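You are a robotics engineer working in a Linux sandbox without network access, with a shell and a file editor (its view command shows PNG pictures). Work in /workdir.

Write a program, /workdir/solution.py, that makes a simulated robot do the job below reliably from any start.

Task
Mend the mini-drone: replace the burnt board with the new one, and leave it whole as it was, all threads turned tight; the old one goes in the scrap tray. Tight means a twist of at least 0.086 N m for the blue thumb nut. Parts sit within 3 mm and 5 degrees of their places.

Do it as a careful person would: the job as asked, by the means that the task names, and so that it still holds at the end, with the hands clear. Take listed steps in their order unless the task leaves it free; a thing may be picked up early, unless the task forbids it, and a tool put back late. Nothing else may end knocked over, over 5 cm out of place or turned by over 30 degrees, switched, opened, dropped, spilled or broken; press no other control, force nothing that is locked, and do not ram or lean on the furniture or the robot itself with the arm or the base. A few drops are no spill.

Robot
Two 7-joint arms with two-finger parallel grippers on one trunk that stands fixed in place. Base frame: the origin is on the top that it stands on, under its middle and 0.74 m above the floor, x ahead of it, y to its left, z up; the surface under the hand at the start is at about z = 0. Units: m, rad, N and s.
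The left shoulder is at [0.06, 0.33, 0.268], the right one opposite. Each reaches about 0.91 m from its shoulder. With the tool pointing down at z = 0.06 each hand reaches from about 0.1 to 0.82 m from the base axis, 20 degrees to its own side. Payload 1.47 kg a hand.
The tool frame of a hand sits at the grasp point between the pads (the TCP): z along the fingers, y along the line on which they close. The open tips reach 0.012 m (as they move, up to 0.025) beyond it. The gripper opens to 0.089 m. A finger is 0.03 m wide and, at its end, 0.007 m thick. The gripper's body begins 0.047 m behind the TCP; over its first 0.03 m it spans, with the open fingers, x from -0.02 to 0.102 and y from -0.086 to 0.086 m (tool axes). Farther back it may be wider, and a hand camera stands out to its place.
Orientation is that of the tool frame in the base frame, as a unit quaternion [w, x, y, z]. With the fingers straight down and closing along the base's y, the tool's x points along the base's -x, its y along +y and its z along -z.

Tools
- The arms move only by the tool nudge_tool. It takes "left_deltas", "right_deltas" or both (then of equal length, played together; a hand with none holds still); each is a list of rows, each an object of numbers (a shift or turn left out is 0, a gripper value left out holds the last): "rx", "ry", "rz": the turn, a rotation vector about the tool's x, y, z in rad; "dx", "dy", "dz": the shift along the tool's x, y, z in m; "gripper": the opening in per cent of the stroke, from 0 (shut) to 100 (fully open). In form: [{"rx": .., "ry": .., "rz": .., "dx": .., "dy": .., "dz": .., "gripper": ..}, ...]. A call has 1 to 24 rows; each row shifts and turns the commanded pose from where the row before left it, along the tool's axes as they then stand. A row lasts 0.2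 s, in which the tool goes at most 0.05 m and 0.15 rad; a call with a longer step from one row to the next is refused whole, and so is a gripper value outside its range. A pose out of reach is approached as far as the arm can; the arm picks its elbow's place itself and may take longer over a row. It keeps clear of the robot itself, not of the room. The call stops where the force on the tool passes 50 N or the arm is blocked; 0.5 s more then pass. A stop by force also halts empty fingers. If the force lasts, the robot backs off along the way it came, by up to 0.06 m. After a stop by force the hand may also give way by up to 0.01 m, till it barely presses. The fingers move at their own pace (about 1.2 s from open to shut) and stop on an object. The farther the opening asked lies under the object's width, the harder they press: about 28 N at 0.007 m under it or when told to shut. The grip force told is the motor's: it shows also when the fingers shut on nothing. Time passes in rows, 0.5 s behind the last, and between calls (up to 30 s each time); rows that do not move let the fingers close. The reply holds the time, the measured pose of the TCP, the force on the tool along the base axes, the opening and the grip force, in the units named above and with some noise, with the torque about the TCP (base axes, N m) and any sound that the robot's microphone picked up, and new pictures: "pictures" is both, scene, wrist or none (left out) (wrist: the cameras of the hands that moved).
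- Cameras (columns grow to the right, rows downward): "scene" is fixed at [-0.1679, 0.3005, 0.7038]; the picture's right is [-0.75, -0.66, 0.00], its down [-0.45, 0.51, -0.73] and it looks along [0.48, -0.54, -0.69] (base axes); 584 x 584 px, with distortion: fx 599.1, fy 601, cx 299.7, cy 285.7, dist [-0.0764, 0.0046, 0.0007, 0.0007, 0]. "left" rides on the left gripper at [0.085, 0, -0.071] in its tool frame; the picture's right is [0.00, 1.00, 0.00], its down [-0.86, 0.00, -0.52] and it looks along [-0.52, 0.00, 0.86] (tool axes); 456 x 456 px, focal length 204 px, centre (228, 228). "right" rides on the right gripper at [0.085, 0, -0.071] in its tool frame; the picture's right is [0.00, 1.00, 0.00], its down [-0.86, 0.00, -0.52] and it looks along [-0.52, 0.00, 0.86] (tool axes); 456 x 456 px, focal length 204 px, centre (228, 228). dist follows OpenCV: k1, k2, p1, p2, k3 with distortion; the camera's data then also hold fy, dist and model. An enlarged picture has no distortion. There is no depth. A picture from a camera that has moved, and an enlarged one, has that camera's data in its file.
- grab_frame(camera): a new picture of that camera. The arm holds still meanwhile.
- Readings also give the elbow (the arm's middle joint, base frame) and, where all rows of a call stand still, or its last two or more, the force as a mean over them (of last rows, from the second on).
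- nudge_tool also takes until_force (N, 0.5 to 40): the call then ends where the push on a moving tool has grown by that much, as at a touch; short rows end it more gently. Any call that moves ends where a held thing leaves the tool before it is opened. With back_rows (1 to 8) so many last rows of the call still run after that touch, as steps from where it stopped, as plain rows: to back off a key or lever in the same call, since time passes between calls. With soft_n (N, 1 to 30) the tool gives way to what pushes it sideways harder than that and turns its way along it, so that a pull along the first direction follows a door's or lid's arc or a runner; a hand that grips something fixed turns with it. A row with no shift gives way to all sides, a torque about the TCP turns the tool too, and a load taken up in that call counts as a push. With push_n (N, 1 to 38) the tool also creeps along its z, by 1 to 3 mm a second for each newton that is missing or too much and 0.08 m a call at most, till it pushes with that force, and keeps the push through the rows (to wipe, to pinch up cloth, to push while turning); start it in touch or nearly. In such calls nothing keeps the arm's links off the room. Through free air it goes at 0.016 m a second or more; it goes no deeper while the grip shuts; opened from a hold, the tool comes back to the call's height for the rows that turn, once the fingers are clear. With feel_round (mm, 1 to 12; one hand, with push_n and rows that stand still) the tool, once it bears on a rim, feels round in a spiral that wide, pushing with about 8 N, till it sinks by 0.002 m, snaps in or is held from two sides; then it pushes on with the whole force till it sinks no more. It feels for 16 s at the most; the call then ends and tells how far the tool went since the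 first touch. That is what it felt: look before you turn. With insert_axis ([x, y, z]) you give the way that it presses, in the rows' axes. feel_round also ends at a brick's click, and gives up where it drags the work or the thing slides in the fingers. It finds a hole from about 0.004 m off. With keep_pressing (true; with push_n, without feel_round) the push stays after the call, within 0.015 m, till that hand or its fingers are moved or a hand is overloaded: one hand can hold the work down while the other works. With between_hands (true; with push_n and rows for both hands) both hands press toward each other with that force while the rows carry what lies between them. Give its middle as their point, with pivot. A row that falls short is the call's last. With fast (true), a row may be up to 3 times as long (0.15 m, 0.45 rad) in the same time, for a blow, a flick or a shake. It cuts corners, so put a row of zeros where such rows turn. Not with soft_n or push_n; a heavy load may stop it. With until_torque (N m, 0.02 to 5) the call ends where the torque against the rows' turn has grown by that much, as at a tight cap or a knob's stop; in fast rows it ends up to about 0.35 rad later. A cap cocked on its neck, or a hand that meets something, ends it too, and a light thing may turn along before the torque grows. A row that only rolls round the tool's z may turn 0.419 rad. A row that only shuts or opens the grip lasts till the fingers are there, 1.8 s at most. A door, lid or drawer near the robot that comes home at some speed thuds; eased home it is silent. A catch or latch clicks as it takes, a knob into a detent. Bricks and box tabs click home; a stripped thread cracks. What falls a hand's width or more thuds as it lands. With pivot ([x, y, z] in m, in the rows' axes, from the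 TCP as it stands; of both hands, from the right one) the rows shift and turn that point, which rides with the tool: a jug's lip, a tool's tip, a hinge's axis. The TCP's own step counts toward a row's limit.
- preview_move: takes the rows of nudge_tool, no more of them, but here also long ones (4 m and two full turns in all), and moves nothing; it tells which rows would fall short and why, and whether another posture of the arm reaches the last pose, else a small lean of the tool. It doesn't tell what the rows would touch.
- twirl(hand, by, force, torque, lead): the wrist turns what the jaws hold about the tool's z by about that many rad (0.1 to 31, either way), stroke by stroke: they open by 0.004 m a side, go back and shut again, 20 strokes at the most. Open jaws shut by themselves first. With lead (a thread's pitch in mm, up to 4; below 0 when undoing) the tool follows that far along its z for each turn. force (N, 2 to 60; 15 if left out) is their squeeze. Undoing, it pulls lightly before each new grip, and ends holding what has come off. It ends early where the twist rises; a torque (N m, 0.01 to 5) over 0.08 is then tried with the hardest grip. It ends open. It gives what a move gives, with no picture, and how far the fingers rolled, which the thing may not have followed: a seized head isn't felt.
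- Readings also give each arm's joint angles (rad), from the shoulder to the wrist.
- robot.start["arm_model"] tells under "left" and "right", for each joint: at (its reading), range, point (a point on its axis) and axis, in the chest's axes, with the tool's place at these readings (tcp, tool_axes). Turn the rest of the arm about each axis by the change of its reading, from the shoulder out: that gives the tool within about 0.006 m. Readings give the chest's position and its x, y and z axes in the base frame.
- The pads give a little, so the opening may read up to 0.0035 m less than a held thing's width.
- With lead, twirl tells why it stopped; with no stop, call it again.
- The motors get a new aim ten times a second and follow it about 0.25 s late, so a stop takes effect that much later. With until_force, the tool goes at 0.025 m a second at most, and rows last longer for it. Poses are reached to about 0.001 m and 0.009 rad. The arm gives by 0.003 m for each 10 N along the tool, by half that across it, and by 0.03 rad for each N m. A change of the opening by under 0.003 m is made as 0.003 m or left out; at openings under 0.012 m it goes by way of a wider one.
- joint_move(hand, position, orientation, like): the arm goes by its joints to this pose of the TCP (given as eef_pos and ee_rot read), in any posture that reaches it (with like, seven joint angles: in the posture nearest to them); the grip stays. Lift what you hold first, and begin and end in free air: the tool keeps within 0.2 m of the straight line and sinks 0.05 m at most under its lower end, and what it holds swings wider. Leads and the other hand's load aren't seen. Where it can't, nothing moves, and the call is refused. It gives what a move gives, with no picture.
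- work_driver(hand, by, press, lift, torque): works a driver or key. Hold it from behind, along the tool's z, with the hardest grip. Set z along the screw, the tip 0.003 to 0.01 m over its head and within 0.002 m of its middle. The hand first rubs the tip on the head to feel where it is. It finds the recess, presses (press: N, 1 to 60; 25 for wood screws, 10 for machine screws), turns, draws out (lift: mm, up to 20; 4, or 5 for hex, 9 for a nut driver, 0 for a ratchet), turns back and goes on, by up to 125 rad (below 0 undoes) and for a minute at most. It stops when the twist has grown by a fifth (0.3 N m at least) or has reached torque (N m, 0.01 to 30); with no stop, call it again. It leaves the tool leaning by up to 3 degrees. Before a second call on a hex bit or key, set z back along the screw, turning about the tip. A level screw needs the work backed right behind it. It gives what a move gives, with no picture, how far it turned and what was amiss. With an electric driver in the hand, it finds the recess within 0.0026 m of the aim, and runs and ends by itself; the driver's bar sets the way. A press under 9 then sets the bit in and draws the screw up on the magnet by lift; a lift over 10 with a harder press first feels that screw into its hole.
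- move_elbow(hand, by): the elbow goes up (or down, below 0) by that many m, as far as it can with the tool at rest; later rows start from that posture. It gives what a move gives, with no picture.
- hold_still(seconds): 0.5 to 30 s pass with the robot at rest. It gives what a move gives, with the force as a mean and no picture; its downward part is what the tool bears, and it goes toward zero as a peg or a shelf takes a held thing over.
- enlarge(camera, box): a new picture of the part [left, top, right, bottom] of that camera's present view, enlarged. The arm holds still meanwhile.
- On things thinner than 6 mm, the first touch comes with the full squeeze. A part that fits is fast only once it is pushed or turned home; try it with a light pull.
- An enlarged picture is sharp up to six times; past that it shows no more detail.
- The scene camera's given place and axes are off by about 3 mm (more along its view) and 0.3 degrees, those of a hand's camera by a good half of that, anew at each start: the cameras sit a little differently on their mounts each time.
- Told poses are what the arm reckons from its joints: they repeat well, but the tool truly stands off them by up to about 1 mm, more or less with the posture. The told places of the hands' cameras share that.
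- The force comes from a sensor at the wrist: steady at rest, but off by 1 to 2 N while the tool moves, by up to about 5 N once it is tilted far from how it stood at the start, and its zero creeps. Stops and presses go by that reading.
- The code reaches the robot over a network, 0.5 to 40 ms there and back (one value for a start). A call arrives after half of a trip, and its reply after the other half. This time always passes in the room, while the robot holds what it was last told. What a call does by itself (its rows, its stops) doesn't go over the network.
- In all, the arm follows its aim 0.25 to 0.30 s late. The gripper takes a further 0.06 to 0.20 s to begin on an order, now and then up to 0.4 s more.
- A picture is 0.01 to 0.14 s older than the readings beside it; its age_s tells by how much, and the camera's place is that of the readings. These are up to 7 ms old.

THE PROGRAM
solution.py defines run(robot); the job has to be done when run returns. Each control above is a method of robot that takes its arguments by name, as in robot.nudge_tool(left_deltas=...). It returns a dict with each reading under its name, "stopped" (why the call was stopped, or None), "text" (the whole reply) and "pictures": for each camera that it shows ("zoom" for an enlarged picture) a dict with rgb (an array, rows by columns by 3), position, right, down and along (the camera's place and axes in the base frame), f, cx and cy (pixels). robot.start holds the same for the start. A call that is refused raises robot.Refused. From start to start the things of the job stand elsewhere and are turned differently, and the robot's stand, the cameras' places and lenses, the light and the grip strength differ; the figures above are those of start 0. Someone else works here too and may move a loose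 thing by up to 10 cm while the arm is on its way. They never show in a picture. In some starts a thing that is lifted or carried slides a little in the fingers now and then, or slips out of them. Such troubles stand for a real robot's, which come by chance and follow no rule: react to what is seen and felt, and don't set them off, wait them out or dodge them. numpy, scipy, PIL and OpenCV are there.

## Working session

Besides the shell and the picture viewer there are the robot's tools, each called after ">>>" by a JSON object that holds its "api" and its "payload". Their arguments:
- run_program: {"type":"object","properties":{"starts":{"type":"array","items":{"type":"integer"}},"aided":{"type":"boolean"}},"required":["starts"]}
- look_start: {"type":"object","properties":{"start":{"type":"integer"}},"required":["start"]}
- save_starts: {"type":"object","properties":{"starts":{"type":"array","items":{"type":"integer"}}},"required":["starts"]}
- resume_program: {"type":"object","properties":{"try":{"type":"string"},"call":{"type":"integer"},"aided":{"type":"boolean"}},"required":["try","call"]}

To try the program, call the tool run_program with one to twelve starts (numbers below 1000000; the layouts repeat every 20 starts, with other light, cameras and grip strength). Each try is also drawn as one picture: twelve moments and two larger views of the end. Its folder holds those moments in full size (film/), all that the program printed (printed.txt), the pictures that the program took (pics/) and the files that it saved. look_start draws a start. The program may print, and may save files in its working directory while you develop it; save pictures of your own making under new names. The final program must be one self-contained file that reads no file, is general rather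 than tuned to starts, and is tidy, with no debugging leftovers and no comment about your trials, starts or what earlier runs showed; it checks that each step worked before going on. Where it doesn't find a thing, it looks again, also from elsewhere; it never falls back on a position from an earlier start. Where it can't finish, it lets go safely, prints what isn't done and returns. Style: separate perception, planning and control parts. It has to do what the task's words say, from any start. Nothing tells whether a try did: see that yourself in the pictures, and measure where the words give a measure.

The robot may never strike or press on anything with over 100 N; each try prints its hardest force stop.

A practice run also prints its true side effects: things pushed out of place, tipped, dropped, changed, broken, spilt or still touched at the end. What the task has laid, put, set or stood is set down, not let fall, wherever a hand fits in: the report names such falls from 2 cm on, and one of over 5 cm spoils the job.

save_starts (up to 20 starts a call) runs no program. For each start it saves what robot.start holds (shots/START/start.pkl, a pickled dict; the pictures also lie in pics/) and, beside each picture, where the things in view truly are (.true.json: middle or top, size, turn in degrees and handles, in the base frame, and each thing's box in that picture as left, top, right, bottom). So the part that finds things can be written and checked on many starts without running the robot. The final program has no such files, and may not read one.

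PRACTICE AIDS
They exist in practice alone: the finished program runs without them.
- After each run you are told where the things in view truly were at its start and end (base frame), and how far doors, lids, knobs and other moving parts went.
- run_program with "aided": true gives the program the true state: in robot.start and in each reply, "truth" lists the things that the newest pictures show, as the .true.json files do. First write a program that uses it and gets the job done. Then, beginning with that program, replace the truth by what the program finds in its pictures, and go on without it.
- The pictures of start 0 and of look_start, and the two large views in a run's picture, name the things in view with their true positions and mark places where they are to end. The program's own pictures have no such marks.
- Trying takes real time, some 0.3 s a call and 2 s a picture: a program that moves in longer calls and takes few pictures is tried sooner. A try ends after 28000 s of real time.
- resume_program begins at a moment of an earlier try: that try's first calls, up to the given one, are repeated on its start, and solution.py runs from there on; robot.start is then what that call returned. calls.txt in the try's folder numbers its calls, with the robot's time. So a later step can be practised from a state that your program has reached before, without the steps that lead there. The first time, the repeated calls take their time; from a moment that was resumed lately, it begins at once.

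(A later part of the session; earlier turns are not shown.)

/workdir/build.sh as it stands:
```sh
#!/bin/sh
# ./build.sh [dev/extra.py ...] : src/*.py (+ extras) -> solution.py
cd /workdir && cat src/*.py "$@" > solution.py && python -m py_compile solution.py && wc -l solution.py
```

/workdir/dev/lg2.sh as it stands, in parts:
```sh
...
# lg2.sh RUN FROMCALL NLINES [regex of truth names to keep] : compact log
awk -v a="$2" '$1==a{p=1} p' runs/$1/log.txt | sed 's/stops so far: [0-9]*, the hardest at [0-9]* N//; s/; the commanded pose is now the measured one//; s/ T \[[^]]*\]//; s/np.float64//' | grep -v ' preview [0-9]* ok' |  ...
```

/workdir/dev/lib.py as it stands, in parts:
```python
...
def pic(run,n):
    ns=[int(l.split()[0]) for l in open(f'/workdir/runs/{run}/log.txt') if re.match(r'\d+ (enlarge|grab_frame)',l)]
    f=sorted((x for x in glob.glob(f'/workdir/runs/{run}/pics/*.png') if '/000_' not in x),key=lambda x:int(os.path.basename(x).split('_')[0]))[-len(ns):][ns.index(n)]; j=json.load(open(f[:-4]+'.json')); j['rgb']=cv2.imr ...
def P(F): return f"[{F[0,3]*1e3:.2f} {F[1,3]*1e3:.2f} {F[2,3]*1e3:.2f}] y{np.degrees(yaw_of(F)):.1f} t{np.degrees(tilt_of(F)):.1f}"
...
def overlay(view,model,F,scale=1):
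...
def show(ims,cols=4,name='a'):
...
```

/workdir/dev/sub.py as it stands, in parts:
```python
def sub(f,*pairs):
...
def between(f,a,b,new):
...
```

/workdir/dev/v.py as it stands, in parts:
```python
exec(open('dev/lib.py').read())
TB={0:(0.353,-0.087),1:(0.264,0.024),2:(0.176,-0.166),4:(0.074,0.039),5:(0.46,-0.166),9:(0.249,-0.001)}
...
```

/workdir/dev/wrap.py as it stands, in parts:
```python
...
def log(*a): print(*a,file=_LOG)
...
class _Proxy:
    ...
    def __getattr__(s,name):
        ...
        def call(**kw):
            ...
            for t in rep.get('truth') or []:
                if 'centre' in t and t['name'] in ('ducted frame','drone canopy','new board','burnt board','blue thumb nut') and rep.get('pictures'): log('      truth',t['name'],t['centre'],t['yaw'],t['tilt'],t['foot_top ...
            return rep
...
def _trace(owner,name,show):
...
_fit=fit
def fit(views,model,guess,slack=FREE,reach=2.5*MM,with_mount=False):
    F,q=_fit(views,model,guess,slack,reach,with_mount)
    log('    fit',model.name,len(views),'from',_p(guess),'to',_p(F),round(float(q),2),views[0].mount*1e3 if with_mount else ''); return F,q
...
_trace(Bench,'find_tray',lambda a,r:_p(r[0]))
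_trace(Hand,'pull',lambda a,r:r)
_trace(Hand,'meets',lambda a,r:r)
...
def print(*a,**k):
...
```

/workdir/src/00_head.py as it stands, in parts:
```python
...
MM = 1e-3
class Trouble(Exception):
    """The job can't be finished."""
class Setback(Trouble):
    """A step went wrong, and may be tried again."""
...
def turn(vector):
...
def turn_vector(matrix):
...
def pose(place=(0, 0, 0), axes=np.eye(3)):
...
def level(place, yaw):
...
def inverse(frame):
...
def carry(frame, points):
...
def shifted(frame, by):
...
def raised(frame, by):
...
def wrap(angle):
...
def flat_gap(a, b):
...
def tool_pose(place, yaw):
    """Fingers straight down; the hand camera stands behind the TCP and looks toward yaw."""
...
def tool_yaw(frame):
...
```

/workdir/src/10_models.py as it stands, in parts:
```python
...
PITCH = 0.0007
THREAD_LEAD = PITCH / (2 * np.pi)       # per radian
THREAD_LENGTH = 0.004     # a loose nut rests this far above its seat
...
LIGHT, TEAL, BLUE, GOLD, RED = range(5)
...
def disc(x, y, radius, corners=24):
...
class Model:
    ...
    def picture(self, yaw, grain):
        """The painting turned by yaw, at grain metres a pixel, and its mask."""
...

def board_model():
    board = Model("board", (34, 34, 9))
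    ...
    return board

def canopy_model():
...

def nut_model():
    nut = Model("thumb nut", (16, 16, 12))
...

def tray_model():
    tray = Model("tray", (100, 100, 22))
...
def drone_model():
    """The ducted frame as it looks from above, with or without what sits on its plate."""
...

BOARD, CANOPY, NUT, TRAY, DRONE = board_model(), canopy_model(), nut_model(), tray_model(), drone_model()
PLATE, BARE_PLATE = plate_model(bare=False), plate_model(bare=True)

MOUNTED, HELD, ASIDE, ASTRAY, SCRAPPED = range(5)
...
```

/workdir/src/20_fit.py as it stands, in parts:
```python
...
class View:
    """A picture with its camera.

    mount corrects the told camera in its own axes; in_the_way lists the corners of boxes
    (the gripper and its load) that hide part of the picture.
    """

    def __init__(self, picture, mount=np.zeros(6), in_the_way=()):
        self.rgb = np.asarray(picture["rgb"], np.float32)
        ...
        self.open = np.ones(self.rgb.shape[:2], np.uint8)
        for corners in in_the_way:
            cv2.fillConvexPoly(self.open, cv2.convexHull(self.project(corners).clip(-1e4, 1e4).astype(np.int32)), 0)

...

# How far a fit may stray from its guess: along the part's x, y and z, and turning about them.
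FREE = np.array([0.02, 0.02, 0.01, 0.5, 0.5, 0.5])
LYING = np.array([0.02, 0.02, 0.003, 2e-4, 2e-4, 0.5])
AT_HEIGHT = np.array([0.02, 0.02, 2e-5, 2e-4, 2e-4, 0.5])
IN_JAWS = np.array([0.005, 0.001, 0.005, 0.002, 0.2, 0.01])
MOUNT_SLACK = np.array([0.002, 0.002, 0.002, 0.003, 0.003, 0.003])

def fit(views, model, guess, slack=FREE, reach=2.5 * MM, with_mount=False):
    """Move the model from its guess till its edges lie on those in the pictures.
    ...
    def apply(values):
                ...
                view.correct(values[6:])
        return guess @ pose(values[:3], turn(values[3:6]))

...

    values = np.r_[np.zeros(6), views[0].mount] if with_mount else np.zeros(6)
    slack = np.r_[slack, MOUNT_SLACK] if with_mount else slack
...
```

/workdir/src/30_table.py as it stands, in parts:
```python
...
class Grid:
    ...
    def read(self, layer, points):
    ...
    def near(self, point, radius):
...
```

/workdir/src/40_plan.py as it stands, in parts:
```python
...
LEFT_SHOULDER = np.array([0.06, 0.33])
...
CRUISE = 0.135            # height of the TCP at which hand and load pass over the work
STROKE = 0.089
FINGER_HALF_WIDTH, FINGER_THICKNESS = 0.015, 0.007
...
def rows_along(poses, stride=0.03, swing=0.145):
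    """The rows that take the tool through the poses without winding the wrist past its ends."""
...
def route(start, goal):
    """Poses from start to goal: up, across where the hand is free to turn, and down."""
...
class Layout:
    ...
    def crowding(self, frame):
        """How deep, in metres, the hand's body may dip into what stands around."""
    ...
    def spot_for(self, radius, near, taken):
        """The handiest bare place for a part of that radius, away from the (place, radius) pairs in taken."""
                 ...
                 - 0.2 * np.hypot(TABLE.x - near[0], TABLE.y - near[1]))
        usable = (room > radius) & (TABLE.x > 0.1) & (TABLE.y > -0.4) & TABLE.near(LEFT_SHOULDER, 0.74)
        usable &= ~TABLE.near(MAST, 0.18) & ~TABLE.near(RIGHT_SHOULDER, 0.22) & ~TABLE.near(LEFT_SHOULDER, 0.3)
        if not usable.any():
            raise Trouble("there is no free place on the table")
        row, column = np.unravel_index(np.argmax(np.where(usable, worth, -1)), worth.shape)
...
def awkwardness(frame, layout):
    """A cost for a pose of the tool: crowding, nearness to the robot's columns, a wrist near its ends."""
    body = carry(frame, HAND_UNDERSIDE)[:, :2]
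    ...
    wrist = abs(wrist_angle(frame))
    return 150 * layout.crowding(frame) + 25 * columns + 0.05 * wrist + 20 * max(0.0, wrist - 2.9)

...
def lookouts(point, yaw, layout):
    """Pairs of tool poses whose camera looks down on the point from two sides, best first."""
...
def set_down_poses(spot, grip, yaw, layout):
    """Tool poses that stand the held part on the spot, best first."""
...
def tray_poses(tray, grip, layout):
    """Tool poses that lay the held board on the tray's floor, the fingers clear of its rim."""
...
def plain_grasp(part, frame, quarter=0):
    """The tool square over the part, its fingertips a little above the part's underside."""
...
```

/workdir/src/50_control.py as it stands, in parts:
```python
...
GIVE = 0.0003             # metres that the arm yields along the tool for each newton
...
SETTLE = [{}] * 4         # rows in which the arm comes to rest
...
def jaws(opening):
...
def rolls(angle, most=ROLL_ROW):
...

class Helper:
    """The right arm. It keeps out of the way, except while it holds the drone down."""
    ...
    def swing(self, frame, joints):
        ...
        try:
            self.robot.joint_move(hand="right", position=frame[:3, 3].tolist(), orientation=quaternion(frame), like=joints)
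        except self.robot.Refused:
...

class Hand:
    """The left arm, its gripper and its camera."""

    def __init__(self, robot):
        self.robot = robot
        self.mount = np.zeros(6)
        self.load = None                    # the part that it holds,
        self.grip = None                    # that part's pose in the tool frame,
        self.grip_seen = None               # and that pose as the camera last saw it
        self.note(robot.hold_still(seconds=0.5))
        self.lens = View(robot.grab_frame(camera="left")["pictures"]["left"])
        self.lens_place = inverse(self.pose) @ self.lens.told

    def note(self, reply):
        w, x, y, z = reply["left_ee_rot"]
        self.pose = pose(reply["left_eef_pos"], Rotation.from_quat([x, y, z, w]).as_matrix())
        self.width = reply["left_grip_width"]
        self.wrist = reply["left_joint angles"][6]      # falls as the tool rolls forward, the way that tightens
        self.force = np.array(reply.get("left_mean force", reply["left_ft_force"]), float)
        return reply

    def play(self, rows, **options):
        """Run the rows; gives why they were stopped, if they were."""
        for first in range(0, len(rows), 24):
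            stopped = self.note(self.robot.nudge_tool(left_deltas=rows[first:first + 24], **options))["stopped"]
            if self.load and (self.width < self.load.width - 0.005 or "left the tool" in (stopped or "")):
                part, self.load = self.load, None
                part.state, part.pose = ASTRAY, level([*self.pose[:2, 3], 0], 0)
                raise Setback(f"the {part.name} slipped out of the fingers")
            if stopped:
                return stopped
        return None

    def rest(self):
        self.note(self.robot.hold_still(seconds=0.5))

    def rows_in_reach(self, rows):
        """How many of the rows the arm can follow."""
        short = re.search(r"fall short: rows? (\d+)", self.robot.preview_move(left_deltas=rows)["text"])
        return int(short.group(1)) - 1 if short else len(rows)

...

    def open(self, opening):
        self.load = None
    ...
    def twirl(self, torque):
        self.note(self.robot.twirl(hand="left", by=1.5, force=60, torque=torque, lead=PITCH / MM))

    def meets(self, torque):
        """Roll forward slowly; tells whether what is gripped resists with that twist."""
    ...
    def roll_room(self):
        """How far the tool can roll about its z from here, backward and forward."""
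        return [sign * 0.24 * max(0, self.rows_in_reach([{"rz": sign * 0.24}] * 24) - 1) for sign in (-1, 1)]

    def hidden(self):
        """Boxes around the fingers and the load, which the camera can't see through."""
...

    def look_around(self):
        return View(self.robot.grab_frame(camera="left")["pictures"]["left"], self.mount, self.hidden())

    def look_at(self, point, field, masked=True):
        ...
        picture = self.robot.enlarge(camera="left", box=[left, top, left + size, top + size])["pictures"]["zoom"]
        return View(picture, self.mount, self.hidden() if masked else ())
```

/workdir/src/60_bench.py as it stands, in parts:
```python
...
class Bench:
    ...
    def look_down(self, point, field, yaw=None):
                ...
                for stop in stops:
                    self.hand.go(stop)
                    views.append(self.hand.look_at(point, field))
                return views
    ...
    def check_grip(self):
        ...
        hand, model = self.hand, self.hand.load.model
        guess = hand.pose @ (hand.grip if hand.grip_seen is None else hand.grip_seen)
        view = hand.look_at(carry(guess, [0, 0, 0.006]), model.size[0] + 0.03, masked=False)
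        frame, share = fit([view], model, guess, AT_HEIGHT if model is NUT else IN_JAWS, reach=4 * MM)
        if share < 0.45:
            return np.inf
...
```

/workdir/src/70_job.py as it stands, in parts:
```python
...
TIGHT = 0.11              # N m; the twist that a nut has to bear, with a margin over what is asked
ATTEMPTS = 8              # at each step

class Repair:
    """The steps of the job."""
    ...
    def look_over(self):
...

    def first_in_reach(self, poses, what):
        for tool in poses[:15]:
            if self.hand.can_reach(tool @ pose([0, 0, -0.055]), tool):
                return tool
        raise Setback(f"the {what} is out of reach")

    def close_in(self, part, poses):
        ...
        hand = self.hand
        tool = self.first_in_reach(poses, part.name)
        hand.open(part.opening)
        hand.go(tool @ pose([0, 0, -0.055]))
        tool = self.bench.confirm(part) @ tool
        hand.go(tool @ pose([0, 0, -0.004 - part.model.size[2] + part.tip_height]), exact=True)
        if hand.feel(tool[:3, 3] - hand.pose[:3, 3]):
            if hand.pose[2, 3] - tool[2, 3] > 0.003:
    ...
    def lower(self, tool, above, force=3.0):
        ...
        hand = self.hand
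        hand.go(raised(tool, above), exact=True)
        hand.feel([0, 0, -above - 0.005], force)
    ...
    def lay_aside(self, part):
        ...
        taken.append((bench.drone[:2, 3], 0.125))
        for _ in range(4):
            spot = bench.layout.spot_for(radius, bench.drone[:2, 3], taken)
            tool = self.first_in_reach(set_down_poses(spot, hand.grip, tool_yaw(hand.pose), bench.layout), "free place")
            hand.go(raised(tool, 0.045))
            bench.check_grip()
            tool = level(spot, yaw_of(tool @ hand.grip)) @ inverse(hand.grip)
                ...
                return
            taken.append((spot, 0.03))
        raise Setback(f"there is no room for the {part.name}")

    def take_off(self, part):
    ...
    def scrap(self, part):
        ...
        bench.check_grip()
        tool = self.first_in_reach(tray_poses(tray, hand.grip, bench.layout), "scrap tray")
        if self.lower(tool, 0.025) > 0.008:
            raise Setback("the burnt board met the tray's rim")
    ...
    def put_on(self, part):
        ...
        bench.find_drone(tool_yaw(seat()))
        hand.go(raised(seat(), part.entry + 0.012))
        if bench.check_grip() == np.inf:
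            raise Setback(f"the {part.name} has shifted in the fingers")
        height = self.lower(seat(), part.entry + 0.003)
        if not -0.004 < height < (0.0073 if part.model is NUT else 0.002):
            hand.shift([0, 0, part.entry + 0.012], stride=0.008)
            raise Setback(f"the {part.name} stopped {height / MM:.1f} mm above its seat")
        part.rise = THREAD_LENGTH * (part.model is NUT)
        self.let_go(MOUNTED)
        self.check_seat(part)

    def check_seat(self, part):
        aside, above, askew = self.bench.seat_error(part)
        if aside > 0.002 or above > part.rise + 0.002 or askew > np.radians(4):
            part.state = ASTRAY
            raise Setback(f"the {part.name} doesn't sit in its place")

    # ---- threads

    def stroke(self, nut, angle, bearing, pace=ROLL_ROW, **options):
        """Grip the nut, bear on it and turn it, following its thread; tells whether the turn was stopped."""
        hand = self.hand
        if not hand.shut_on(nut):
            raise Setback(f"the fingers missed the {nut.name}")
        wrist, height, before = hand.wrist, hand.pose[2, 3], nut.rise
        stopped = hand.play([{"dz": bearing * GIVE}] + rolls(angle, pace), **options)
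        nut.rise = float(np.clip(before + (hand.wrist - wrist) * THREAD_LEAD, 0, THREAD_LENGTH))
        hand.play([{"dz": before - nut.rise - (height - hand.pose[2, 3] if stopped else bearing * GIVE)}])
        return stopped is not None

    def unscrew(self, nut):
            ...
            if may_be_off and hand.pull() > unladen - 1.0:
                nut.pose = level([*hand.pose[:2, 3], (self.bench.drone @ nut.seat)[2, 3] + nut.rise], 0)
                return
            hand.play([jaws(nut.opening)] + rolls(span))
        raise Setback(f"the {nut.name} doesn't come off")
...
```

```bash
cd /workdir
cat > dev/ed.py <<'EOF'
exec(open('dev/sub.py').read())
# ---- models
sub('src/10_models.py','''def board_model():''','''class Turned(Model):
    """A bored stack of cylinders, each (radius, bottom, top), that may be seen from any side."""

    def __init__(self, name, size, drums, bore, mix):
        super().__init__(name, size)
        self.drums, self.bore, self.mix = np.array(drums) * MM, bore * MM, mix

    @staticmethod
    def pierced(drum, eye, points):
        """Whether the lines from the eye through the points pass through the drum."""
        sight = points - eye
        ends = np.sort((drum[1:] - eye[2]) / (sight[:, 2:] + 1e-9), axis=1)
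        nearest = np.clip(-sight[:, :2] @ eye[:2] / ((sight[:, :2] ** 2).sum(1) + 1e-12), *ends.T)
        return np.linalg.norm(eye[:2] + nearest[:, None] * sight[:, :2], axis=1) < drum[0] + 0.3 * MM

    def edges_from(self, eye):
        outward = np.c_[disc(0, 0, 1, 48), np.zeros(48)]
        around, across = np.cross([0, 0, 1], outward), np.cross([0, 0, 1], eye)
        distance, edges = np.linalg.norm(eye), []
        for index, (radius, bottom, top) in enumerate(self.drums):
            rows = []
            for z, facing in ((top, -1), (bottom, 1)):
                rim, above = radius * outward + [0, 0, z], np.sign(eye[2] - z)
                rows += list(np.c_[rim, above * around][facing * above * ((eye - rim) * outward).sum(1) > 0.03 * distance])
            if np.linalg.norm(across) > 0.25 * distance:
                rows += [[*(sign * radius * across[:2] / np.linalg.norm(across)), z, 0, 0, sign]
                         for sign in (1, -1) for z in np.arange(bottom + 0.6 * MM, top, MM)]
            rows = np.array(rows).reshape(-1, 6)
            for other in np.delete(self.drums, index, axis=0):
                rows = rows[~self.pierced(other, eye, rows[:, :3])]
            edges.append(rows)
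        z = self.size[2] * (eye[2] > 0)
        if abs(eye[2] - z) > 0.35 * distance:
            edges.append(np.c_[self.bore * outward + [0, 0, z], -np.sign(eye[2]) * around][::2])
        rows = np.vstack(edges)
        return rows[:, :3], rows[:, 3:], np.full(len(rows), self.mix)


def board_model():''',
'''BOARD, CANOPY, NUT, TRAY, DRONE = board_model(), canopy_model(), nut_model(), tray_model(), drone_model()
''','''BOARD, CANOPY, TRAY, DRONE = board_model(), canopy_model(), tray_model(), drone_model()
NUT = Turned("thumb nut", (16, 16, 12), [(8.06, 3.9, 11.35), (5.5, 0.3, 3.9)], 2.55, BLUE)
''')
between('src/10_models.py','def nut_model','def tray_model','')
# ---- fit
sub('src/20_fit.py','''    mount corrects the told camera in its own axes; in_the_way lists the corners of boxes
    (the gripper and its load) that hide part of the picture.
    """

    def __init__(self, picture, mount=np.zeros(6), in_the_way=()):''','''    mount corrects the told camera in its own axes.
    """

    def __init__(self, picture, mount=np.zeros(6)):''',
'''        for corners in in_the_way:
''','''
    def hide(self, boxes):
        """Leave out what lies behind these boxes, each given by its corners."""
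        for corners in boxes:
''',
"along the part's x, y and z, and turning about them.","along x, y and z, and turning about them.",
"IN_JAWS = np.array([0.005, 0.001, 0.005, 0.002, 0.2, 0.01])","IN_JAWS = np.array([0.002, 0.0005, 0.005, 0.002, 0.1, 0.005])      # in the tool's axes",
"reach=2.5 * MM, with_mount=False):","reach=2.5 * MM, axes=np.eye(3), with_mount=False):",
"        return guess @ pose(values[:3], turn(values[3:6]))","        return pivot @ pose(values[:3], turn(values[3:6])) @ inverse(pivot) @ guess",
"    values = np.r_[np.zeros(6), views[0].mount]","    pivot = pose(carry(guess, [0, 0, model.size[2] / 2]), axes)\n    values = np.r_[np.zeros(6), views[0].mount]")
# ---- control
between('src/50_control.py','class Hand:','    def open(self','''class Hand:
    """The left arm, its gripper and its camera.

    The joints move in coarse steps, so the measured pose scatters round the commanded one,
    from which all rows start. Both are kept: pose and aim.
    """

    WRIST_END = 2.85

    def __init__(self, robot):
        self.robot = robot
        self.mount = np.zeros(6)
        self.load = None                    # the part that it holds,
        self.grip = None                    # that part's pose in the tool frame,
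        self.grip_seen = None               # and that pose as the camera last saw it
        self.rest()
        self.aim = self.pose
        self.lens = View(robot.grab_frame(camera="left")["pictures"]["left"])
        self.lens_place = inverse(self.pose) @ self.lens.told

    def note(self, reply):
        w, x, y, z = reply["left_ee_rot"]
        self.pose = pose(reply["left_eef_pos"], Rotation.from_quat([x, y, z, w]).as_matrix())
        self.width = reply["left_grip_width"]
        self.wrist = reply["left_joint angles"][6]      # falls as the tool rolls forward, the way that tightens
        self.force = np.array(reply.get("left_mean force", reply["left_ft_force"]), float)
        return reply

    def play(self, rows, **options):
        """Run the rows; gives why they were stopped, if they were."""
        for first in range(0, len(rows), 24):
            reply = self.note(self.robot.nudge_tool(left_deltas=rows[first:first + 24], **options))
            stopped = reply["stopped"]
            self.aim = self.pose if stopped or "out of reach" in reply["text"] else after(self.aim, rows[first:first + 24])
            if self.load and (self.width < self.load.width - 0.005 or "left the tool" in (stopped or "")):
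                part, self.load = self.load, None
                part.state, part.pose = ASTRAY, level([*self.pose[:2, 3], 0], 0)
                raise Setback(f"the {part.name} slipped out of the fingers")
            if stopped:
                return stopped
        return None

    def rest(self):
        self.note(self.robot.hold_still(seconds=0.5))

    def rows_in_reach(self, rows):
        """How many of the rows the arm can follow."""
        short = re.search(r"fall short: rows? (\\d+)", self.robot.preview_move(left_deltas=rows)["text"])
        return int(short.group(1)) - 1 if short else len(rows)

    def can_reach(self, *poses):
        rows = rows_along(route(self.aim, poses[0]) + list(poses[1:]), stride=0.2, swing=0.7)
        return len(rows) <= 24 and self.rows_in_reach(rows) == len(rows)

    def go(self, goal, within=0.004):
        """Move through free air."""
        poses = route(self.aim, goal)
        for _ in range(2):
            stopped = self.play(rows_along(poses, stride=0.025 if self.load else 0.035) + SETTLE)
            miss = inverse(self.aim) @ self.pose
            gap = np.linalg.norm(miss[:3, 3]) + 0.05 * np.linalg.norm(turn_vector(miss))
            trust = 0.25 if gap < 0.002 else 1.0
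            self.aim = self.aim @ pose(trust * miss[:3, 3], turn(trust * turn_vector(miss)))
            short = np.linalg.norm(self.aim[:3, 3] - goal[:3, 3])
            if stopped or short > 0.04:
                break
            if short < (0.001 if within < 0.01 else within):
                return
            poses = [self.aim, goal]
        if stopped or short > within:
            raise Setback(f"the arm didn't get through: {stopped or 'out of reach'}")

    def shift(self, by, stride=0.02):
        self.play(rows_along([self.aim, shifted(self.aim, by)], stride) + [{}])

    def feel(self, by, force=3.0, stride=0.0015):
        """Move slowly by that much, or till something is touched; tells which."""
        start, along = self.aim, by / np.linalg.norm(by)
        if not self.play(rows_along([start, shifted(start, by)], stride), until_force=force):
            return False
        self.aim = shifted(start, along * ((self.pose - start)[:3, 3] @ along))
        return True

''')
sub('src/50_control.py','''class Helper:''','''def after(frame, rows):
    """The pose that the rows lead to."""
    for row in rows:
        frame = frame @ pose([row.get(key, 0) for key in ("dx", "dy", "dz")], turn([row.get(key, 0) for key in ("rx", "ry", "rz")]))
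    return frame


class Helper:''',
'''lead=PITCH / MM))
''','''lead=PITCH / MM))
        self.aim = self.pose
''',
'''        return [sign * 0.24 * max(0, self.rows_in_reach([{"rz": sign * 0.24}] * 24) - 1) for sign in (-1, 1)]
''','''        return [sign * min(0.24 * max(0, self.rows_in_reach([{"rz": sign * 0.24}] * 24) - 1), self.WRIST_END + sign * self.wrist)
                for sign in (-1, 1)]
''',
'''    def look_around(self):
        return View(self.robot.grab_frame(camera="left")["pictures"]["left"], self.mount, self.hidden())
''','''    def view_of(self, picture, masked=True):
        view = View(picture, self.mount)
        self.pose = view.told @ inverse(self.lens_place)
        view.hide(self.hidden() if masked else ())
        return view

    def look_around(self):
        return self.view_of(self.robot.grab_frame(camera="left")["pictures"]["left"])
''',
"        return View(picture, self.mount, self.hidden() if masked else ())","        return self.view_of(picture, masked)")
# ---- plan
sub('src/40_plan.py','TABLE.near(LEFT_SHOULDER, 0.74)','TABLE.near(LEFT_SHOULDER, REACH)',
'STROKE = 0.089','REACH = 0.69              # from the shoulder, with the fingers pointing down\nSTROKE = 0.089',
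'''    return 150 * layout.crowding(frame) + 25 * columns + 0.05 * wrist + 20 * max(0.0, wrist - 2.9)''',
'''    stretch = max(0.0, flat_gap(carry(frame, [0, 0, -0.25]), LEFT_SHOULDER) - REACH)
    return 150 * layout.crowding(frame) + 25 * columns + 30 * stretch + 0.05 * wrist + 20 * max(0.0, wrist - 2.7)''',
'crowding, nearness to the robot\'s columns, a wrist near its ends.','crowding, nearness to the robot\'s columns, an arm or a wrist near its ends.',
'raise Trouble("there is no free place','raise Setback("there is no free place')
# ---- bench
sub('src/60_bench.py','''                    self.hand.go(stop)
''','''                    self.hand.go(stop, within=0.03)
''',
'''        guess = hand.pose @ (hand.grip if hand.grip_seen is None else hand.grip_seen)
        view = hand.look_at(carry(guess, [0, 0, 0.006]), model.size[0] + 0.03, masked=False)
        frame, share = fit([view], model, guess, AT_HEIGHT if model is NUT else IN_JAWS, reach=4 * MM)
''','''        grip = hand.grip if hand.grip_seen is None else hand.grip_seen
        view = hand.look_at(carry(hand.pose @ grip, [0, 0, 0.006]), model.size[0] + 0.03, masked=False)
        guess = hand.pose @ grip
        frame, share = fit([view], model, guess, IN_JAWS, reach=4 * MM, axes=hand.pose[:3, :3])
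''')
# ---- job
sub('src/70_job.py','''part.tip_height]), exact=True)
        if hand.feel(tool[:3, 3] - hand.pose[:3, 3]):''','''part.tip_height]))
        if hand.feel(tool[:3, 3] - hand.aim[:3, 3]):''',
'''        hand.go(raised(tool, above), exact=True)''','''        hand.go(raised(tool, above))''',
'''        for tool in poses[:15]:''','''        for tool in poses[:60]:''',
'''        for _ in range(4):
            spot = bench.layout.spot_for(radius, bench.drone[:2, 3], taken)
            tool = self.first_in_reach(set_down_poses(spot, hand.grip, tool_yaw(hand.pose), bench.layout), "free place")
            hand.go(raised(tool, 0.045))
''','''        for _ in range(6):
            spot = bench.layout.spot_for(radius, bench.drone[:2, 3], taken)
            taken.append((spot, 0.01))
            tool = self.first_in_reach(set_down_poses(spot, hand.grip, tool_yaw(hand.pose), bench.layout))
            if tool is None:
                continue
            hand.go(raised(tool, 0.045))
''','''                return
            taken.append((spot, 0.03))
''','''                return
            hand.shift([0, 0, 0.04])
''',
'''    def first_in_reach(self, poses, what):
        for tool in poses[:60]:
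            if self.hand.can_reach(tool @ pose([0, 0, -0.055]), tool):
                return tool
        raise Setback(f"the {what} is out of reach")
''','''    def first_in_reach(self, poses):
        return next((tool for tool in poses[:80] if self.hand.can_reach(tool @ pose([0, 0, -0.055]), tool)), None)
''',
'''        tool = self.first_in_reach(poses, part.name)
''','''        tool = self.first_in_reach(poses)
        if tool is None:
            raise Setback(f"the {part.name} is out of reach")
''',
'''        tool = self.first_in_reach(tray_poses(tray, hand.grip, bench.layout), "scrap tray")
''','''        tool = self.first_in_reach(tray_poses(tray, hand.grip, bench.layout))
        if tool is None:
            raise Setback("the scrap tray is out of reach")
''',
'''        hand.go(raised(seat(), part.entry + 0.012))
        if bench.check_grip() == np.inf:
            raise Setback(f"the {part.name} has shifted in the fingers")
        height = self.lower(seat(), part.entry + 0.003)
        if not -0.004 < height < (0.0073 if part.model is NUT else 0.002):
            hand.shift([0, 0, part.entry + 0.012], stride=0.008)
            raise Setback(f"the {part.name} stopped {height / MM:.1f} mm above its seat")
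        part.rise = THREAD_LENGTH * (part.model is NUT)
        self.let_go(MOUNTED)
        self.check_seat(part)
''','''        part.rise = THREAD_LENGTH * (part.model is NUT)
        for across in np.array([[0, 0, 0], [1, 0, 0], [-1, 0, 0], [0, 1, 0], [0, -1, 0]]) * 0.9 * MM:
            hand.go(raised(seat(), part.entry + 0.008))
            if bench.check_grip() == np.inf:
                raise Setback(f"the {part.name} has shifted in the fingers")
            tool = raised(seat() @ pose(across), part.rise)
            height = self.lower(tool, part.entry - part.rise + 0.003)
            if height > SEATED and hand.feel([0, 0, -height - 0.002], force=6):
                height = hand.pose[2, 3] - tool[2, 3]
            if abs(hand.pose[2, 3] - tool[2, 3] + 0.001) < SEATED + 0.001:
                self.let_go(MOUNTED)
                return self.check_seat(part)
            if height < 0:
                break
        hand.shift([0, 0, part.entry + 0.012], stride=0.008)
        raise Setback(f"the {part.name} doesn't go onto its seat")
''',
'''            if height > SEATED and hand.feel([0, 0, -height - 0.002], force=6):
                height = hand.pose[2, 3] - tool[2, 3]
            if abs(hand.pose[2, 3] - tool[2, 3] + 0.001) < SEATED + 0.001:
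''','''            if height > SEATED:
                hand.feel([0, 0, -height - 0.004], force=6)
                height = hand.pose[2, 3] - tool[2, 3]
            if -0.003 < height < SEATED:
''',
'ATTEMPTS = 8 ','SEATED = 0.0014           # a part that stops no higher than this above its seat is in\nATTEMPTS = 8 ',
'''        wrist, height, before = hand.wrist, hand.pose[2, 3], nut.rise
        stopped = hand.play([{"dz": bearing * GIVE}] + rolls(angle, pace), **options)
        nut.rise = float(np.clip(before + (hand.wrist - wrist) * THREAD_LEAD, 0, THREAD_LENGTH))
        hand.play([{"dz": before - nut.rise - (height - hand.pose[2, 3] if stopped else bearing * GIVE)}])
''','''        wrist = hand.wrist
        stopped = hand.play([{"dz": bearing * GIVE}] + rolls(angle, pace), **options)
        nut.rise = float(np.clip(nut.rise + (hand.wrist - wrist) * THREAD_LEAD, 0, THREAD_LENGTH))
        nut.pose = level([*hand.pose[:2, 3], (self.bench.drone @ nut.seat)[2, 3] + nut.rise], 0)
        hand.play([{"dz": float(hand.aim[2, 3] - plain_grasp(nut, nut.pose)[2, 3])}])
''','''                nut.pose = level([*hand.pose[:2, 3], (self.bench.drone @ nut.seat)[2, 3] + nut.rise], 0)
                return
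''','''                return
''')
sub('src/50_control.py',"        start, along = self.aim, by / np.linalg.norm(by)","        start, along = self.aim, np.divide(by, np.linalg.norm(by))")
sub('dev/wrap.py','''def fit(views,model,guess,slack=FREE,reach=2.5*MM,with_mount=False):
    F,q=_fit(views,model,guess,slack,reach,with_mount)''','''def fit(views,model,guess,slack=FREE,reach=2.5*MM,axes=np.eye(3),with_mount=False):
    F,q=_fit(views,model,guess,slack,reach,axes,with_mount)''',
"_trace(Hand,'pull'","_trace(Hand,'go',lambda a,r:((a[0].pose-a[1])[:3,3]*1e3).round(1).tolist()+((a[0].aim-a[1])[:3,3]*1e3).round(1).tolist())\n_trace(Hand,'pull'")
EOF
python dev/ed.py && ./build.sh dev/wrap.py && cat > dev/v2.py <<'EOF'
exec(open('dev/lib.py').read())
def mount(run):
    l=[l for l in open(f'runs/{run}/log.txt') if 'fit canopy 5' in l][-1]; return np.array(l[l.rindex('[')+1:l.rindex(']')].split(),float)*1e-3
FLIP=pose([0,0,.012],turn([np.pi,0,0]))
sets=[('016_start7',(156,158),[0.439,-0.1376,0]),('016_start0',(281,283),[0.343,-0.0094,0]),('016_start0',(307,309),[0.174,-0.135,0.055])]
ims=[]
for bore in (2.2,2.4,2.55,2.7):
  NUT.bore=bore*1e-3
  for run,ns,p in sets:
    V=[View(pic(run,n),mount(run)) for n in ns]; out=[]
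    H=[('up',level(p,0),LYING),('inv',level(p,0)@FLIP,LYING)]+[(f's{k}',level(np.add(p,[0,0,.006]),k*np.pi/4)@pose(axes=turn([0,np.pi/2,0]))@pose([0,0,-.006]),FREE) for k in range(8)]
    R=[(n,*fit(V,NUT,g,s)) for n,g,s in H]
    print(bore,run,[(n,round(float(q),2),round(carry(F,[0,0,.006])[2]*1e3,1)) for n,F,q in R[:2]+sorted(R[2:],key=lambda r:-r[2])[:2]])
    if bore==2.55:
        F=max(R,key=lambda r:r[2])[1]; print(P(F)); ims+=[overlay(v,NUT,F) for v in V]
show(ims[::2]+ims[1::2],3)
EOF
python dev/v2.py | sed 's/np.float64//g'
```

```text
1699 solution.py
2.2 016_start7 [('up', 0.62, (1.8)), ('inv', 0.7, (4.2)), ('s3', 0.48, (1.1)), ('s6', 0.44, (5.3))]
2.2 016_start0 [('up', 0.66, (5.6)), ('inv', 0.47, (5.7)), ('s5', 0.47, (5.7)), ('s4', 0.42, (5.7))]
2.2 016_start0 [('up', 0.21, (60.7)), ('inv', 0.26, (63.4)), ('s7', 0.65, (61.0)), ('s3', 0.38, (58.1))]
2.4 016_start7 [('up', 0.69, (1.0)), ('inv', 0.79, (4.7)), ('s3', 0.49, (1.1)), ('s6', 0.44, (5.3))]
2.4 016_start0 [('up', 0.75, (6.2)), ('inv', 0.56, (5.9)), ('s5', 0.47, (5.6)), ('s4', 0.46, (5.8))]
2.4 016_start0 [('up', 0.24, (60.7)), ('inv', 0.27, (62.8)), ('s7', 0.64, (61.0)), ('s3', 0.39, (58.2))]
2.55 016_start7 [('up', 0.68, (0.7)), ('inv', 0.77, (5.1)), ('s3', 0.52, (1.1)), ('s6', 0.44, (5.2))]
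[438.69 -137.34 11.10] y-1.9 t180.0
2.55 016_start0 [('up', 0.68, (6.6)), ('inv', 0.47, (6.9)), ('s5', 0.47, (5.7)), ('s4', 0.46, (5.7))]
[343.44 -9.19 0.64] y52.3 t0.0
2.55 016_start0 [('up', 0.24, (60.5)), ('inv', 0.28, (62.5)), ('s7', 0.66, (61.0)), ('s3', 0.38, (58.2))]
[170.65 -130.12 60.63] y3.5 t86.6
2.7 016_start7 [('up', 0.64, (1.0)), ('inv', 0.68, (5.5)), ('s3', 0.51, (1.2)), ('s6', 0.43, (5.3))]
2.7 016_start0 [('up', 0.59, (5.7)), ('inv', 0.54, (9.5)), ('s5', 0.46, (5.6)), ('s4', 0.44, (5.5))]
2.7 016_start0 [('up', 0.25, (60.1)), ('inv', 0.3, (62.4)), ('s7', 0.65, (61.0)), ('s3', 0.38, (58.3))]
```

View /workdir/view/a.png

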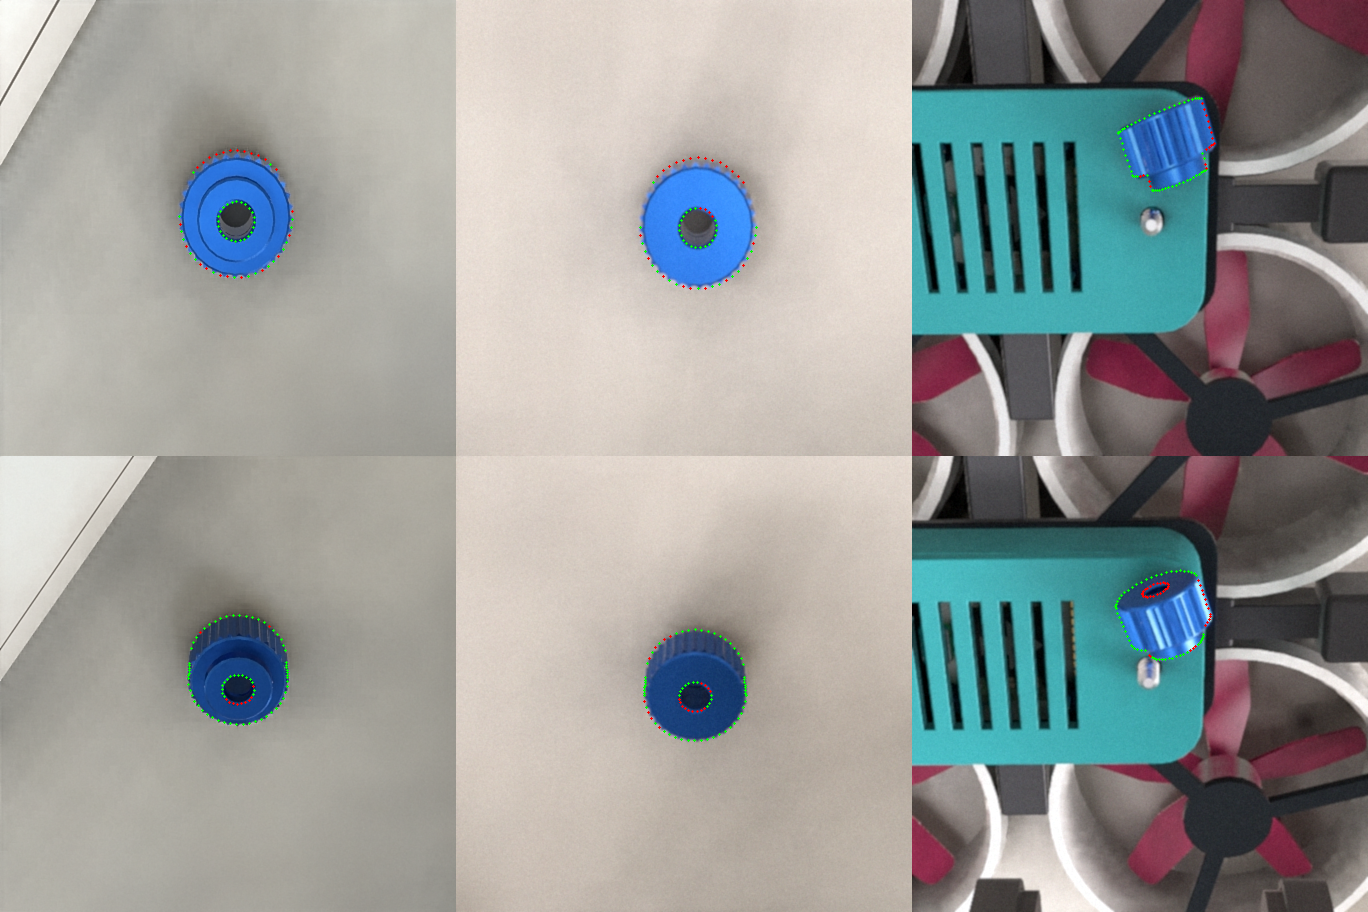

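```bash
cd /workdir && sed -i 's/\], 2.55, BLUE)/], 2.4, BLUE)/' src/10_models.py && cat > dev/x6.py <<'EOF'

def _run(robot):
    import random
    rnd=random.Random(int(abs(robot.start['pictures']['scene']['position'][0])*1e4))
    R=Repair(robot); hand,bench=R.hand,R.bench; R.look_over()
    NAMES={'first nut':'blue thumb nut','second nut':'blue thumb nut','canopy':'drone canopy','burnt board':'burnt board','new board':'new board'}
    known=[]
    def record(part):
        D=dict(name=part.name,mount=hand.mount,drone=bench.drone,at=hand.pose,wide=[],tiles=[],close=[]); T={}
        def keep(r):
            for t in r.get('truth') or []:
                if 'centre' in t: T[(t['name'],tuple(t['centre']))]=t
        def pic(r,key):
            keep(r); p=dict(r['pictures'][key]); p['hidden']=hand.hidden(); return p
        hand.shift([0,0,max(0,CRUISE-hand.pose[2,3])]); hand.open(STROKE)
        for place,yaw in SURVEYS[0]:
            hand.go(tool_pose(place,yaw)); D['wide'].append(pic(robot.grab_frame(camera='left'),'left'))
            D['tiles'].append(pic(robot.enlarge(camera='left',box=[114,40,342,268]),'zoom'))
        keep(robot.grab_frame(camera='scene'))
        mine=[t for (n,c),t in T.items() if n==NAMES[part.name] and all(np.linalg.norm(np.subtract(c,k))>0.004 for k in known+[carry(n_.pose,[0,0,.006]) for n_ in bench.nuts if n_.mounted])]
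        D['truth']=list(T.values()); D['mine']=mine[0] if mine else None
        if mine:
            t=mine[0]; known.append(t['centre']); c=np.array(t['centre'])
            rel=carry(inverse(bench.drone),c)
            print('DROP',part.name,t['centre'],'tilt',t['tilt'],'rel drone',(rel[:2]*1e3).round(),'hand z',D['at'][2,3].round(3),'dist',round(flat_gap(c,D['at'][:2,3]),3))
            for pair in lookouts(c,tool_yaw(hand.pose),bench.layout)[:12]:
                if hand.can_reach(*pair):
                    for stop in pair:
                        hand.go(stop,within=0.03); v=hand.look_at(c,part.model.size[0]+0.06)
                        D['close'].append(dict(rgb=v.rgb.astype('u1'),position=v.told[:3,3],right=v.told[:3,0],down=v.told[:3,1],along=v.told[:3,2],f=v.focal[0],cx=v.centre[0]+.5,cy=v.centre[1]+.5,hidden=hand.hidden()))
                    break
        else: print('DROP',part.name,'not seen')
        _pickle.dump(D,open(part.name.replace(' ','_')+'.pkl','wb'))
    def drop(part,goal):
        rows=rows_along(route(hand.aim,goal),0.025); k=rnd.randrange(max(1,len(rows)-2))
        rows=rows[:k+3]; rows[k]={**rows[k],**jaws(part.opening)}; hand.load=None; part.state=ASTRAY
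        hand.play(rows); log('dropped at row',k,len(rows)); record(part)
    for part in (*bench.nuts,bench.canopy,bench.old_board,bench.new_board):
        try:
            R.pick(part)
            if part is bench.old_board: goal=tool_pose(bench.layout.tray[:3,3]+[0,0,.11],tool_yaw(hand.pose))
            elif part is bench.new_board: goal=tool_pose(bench.drone[:3,3]+[0,0,.11],tool_yaw(hand.pose))
            else:
                spot=bench.layout.spot_for(0.03,bench.drone[:2,3],[(bench.drone[:2,3],0.125)]+[(np.array(k),0.05) for k in known])
                goal=tool_pose(spot+[0,0,0.075],tool_yaw(hand.pose))
            drop(part,goal)
        except (Trouble,robot.Refused) as e:
            print('FAIL',part.name,e); R.back_off()
            if part.mounted: break
EOF
./build.sh dev/wrap.py dev/x6.py
```

```text
1748 solution.py
```

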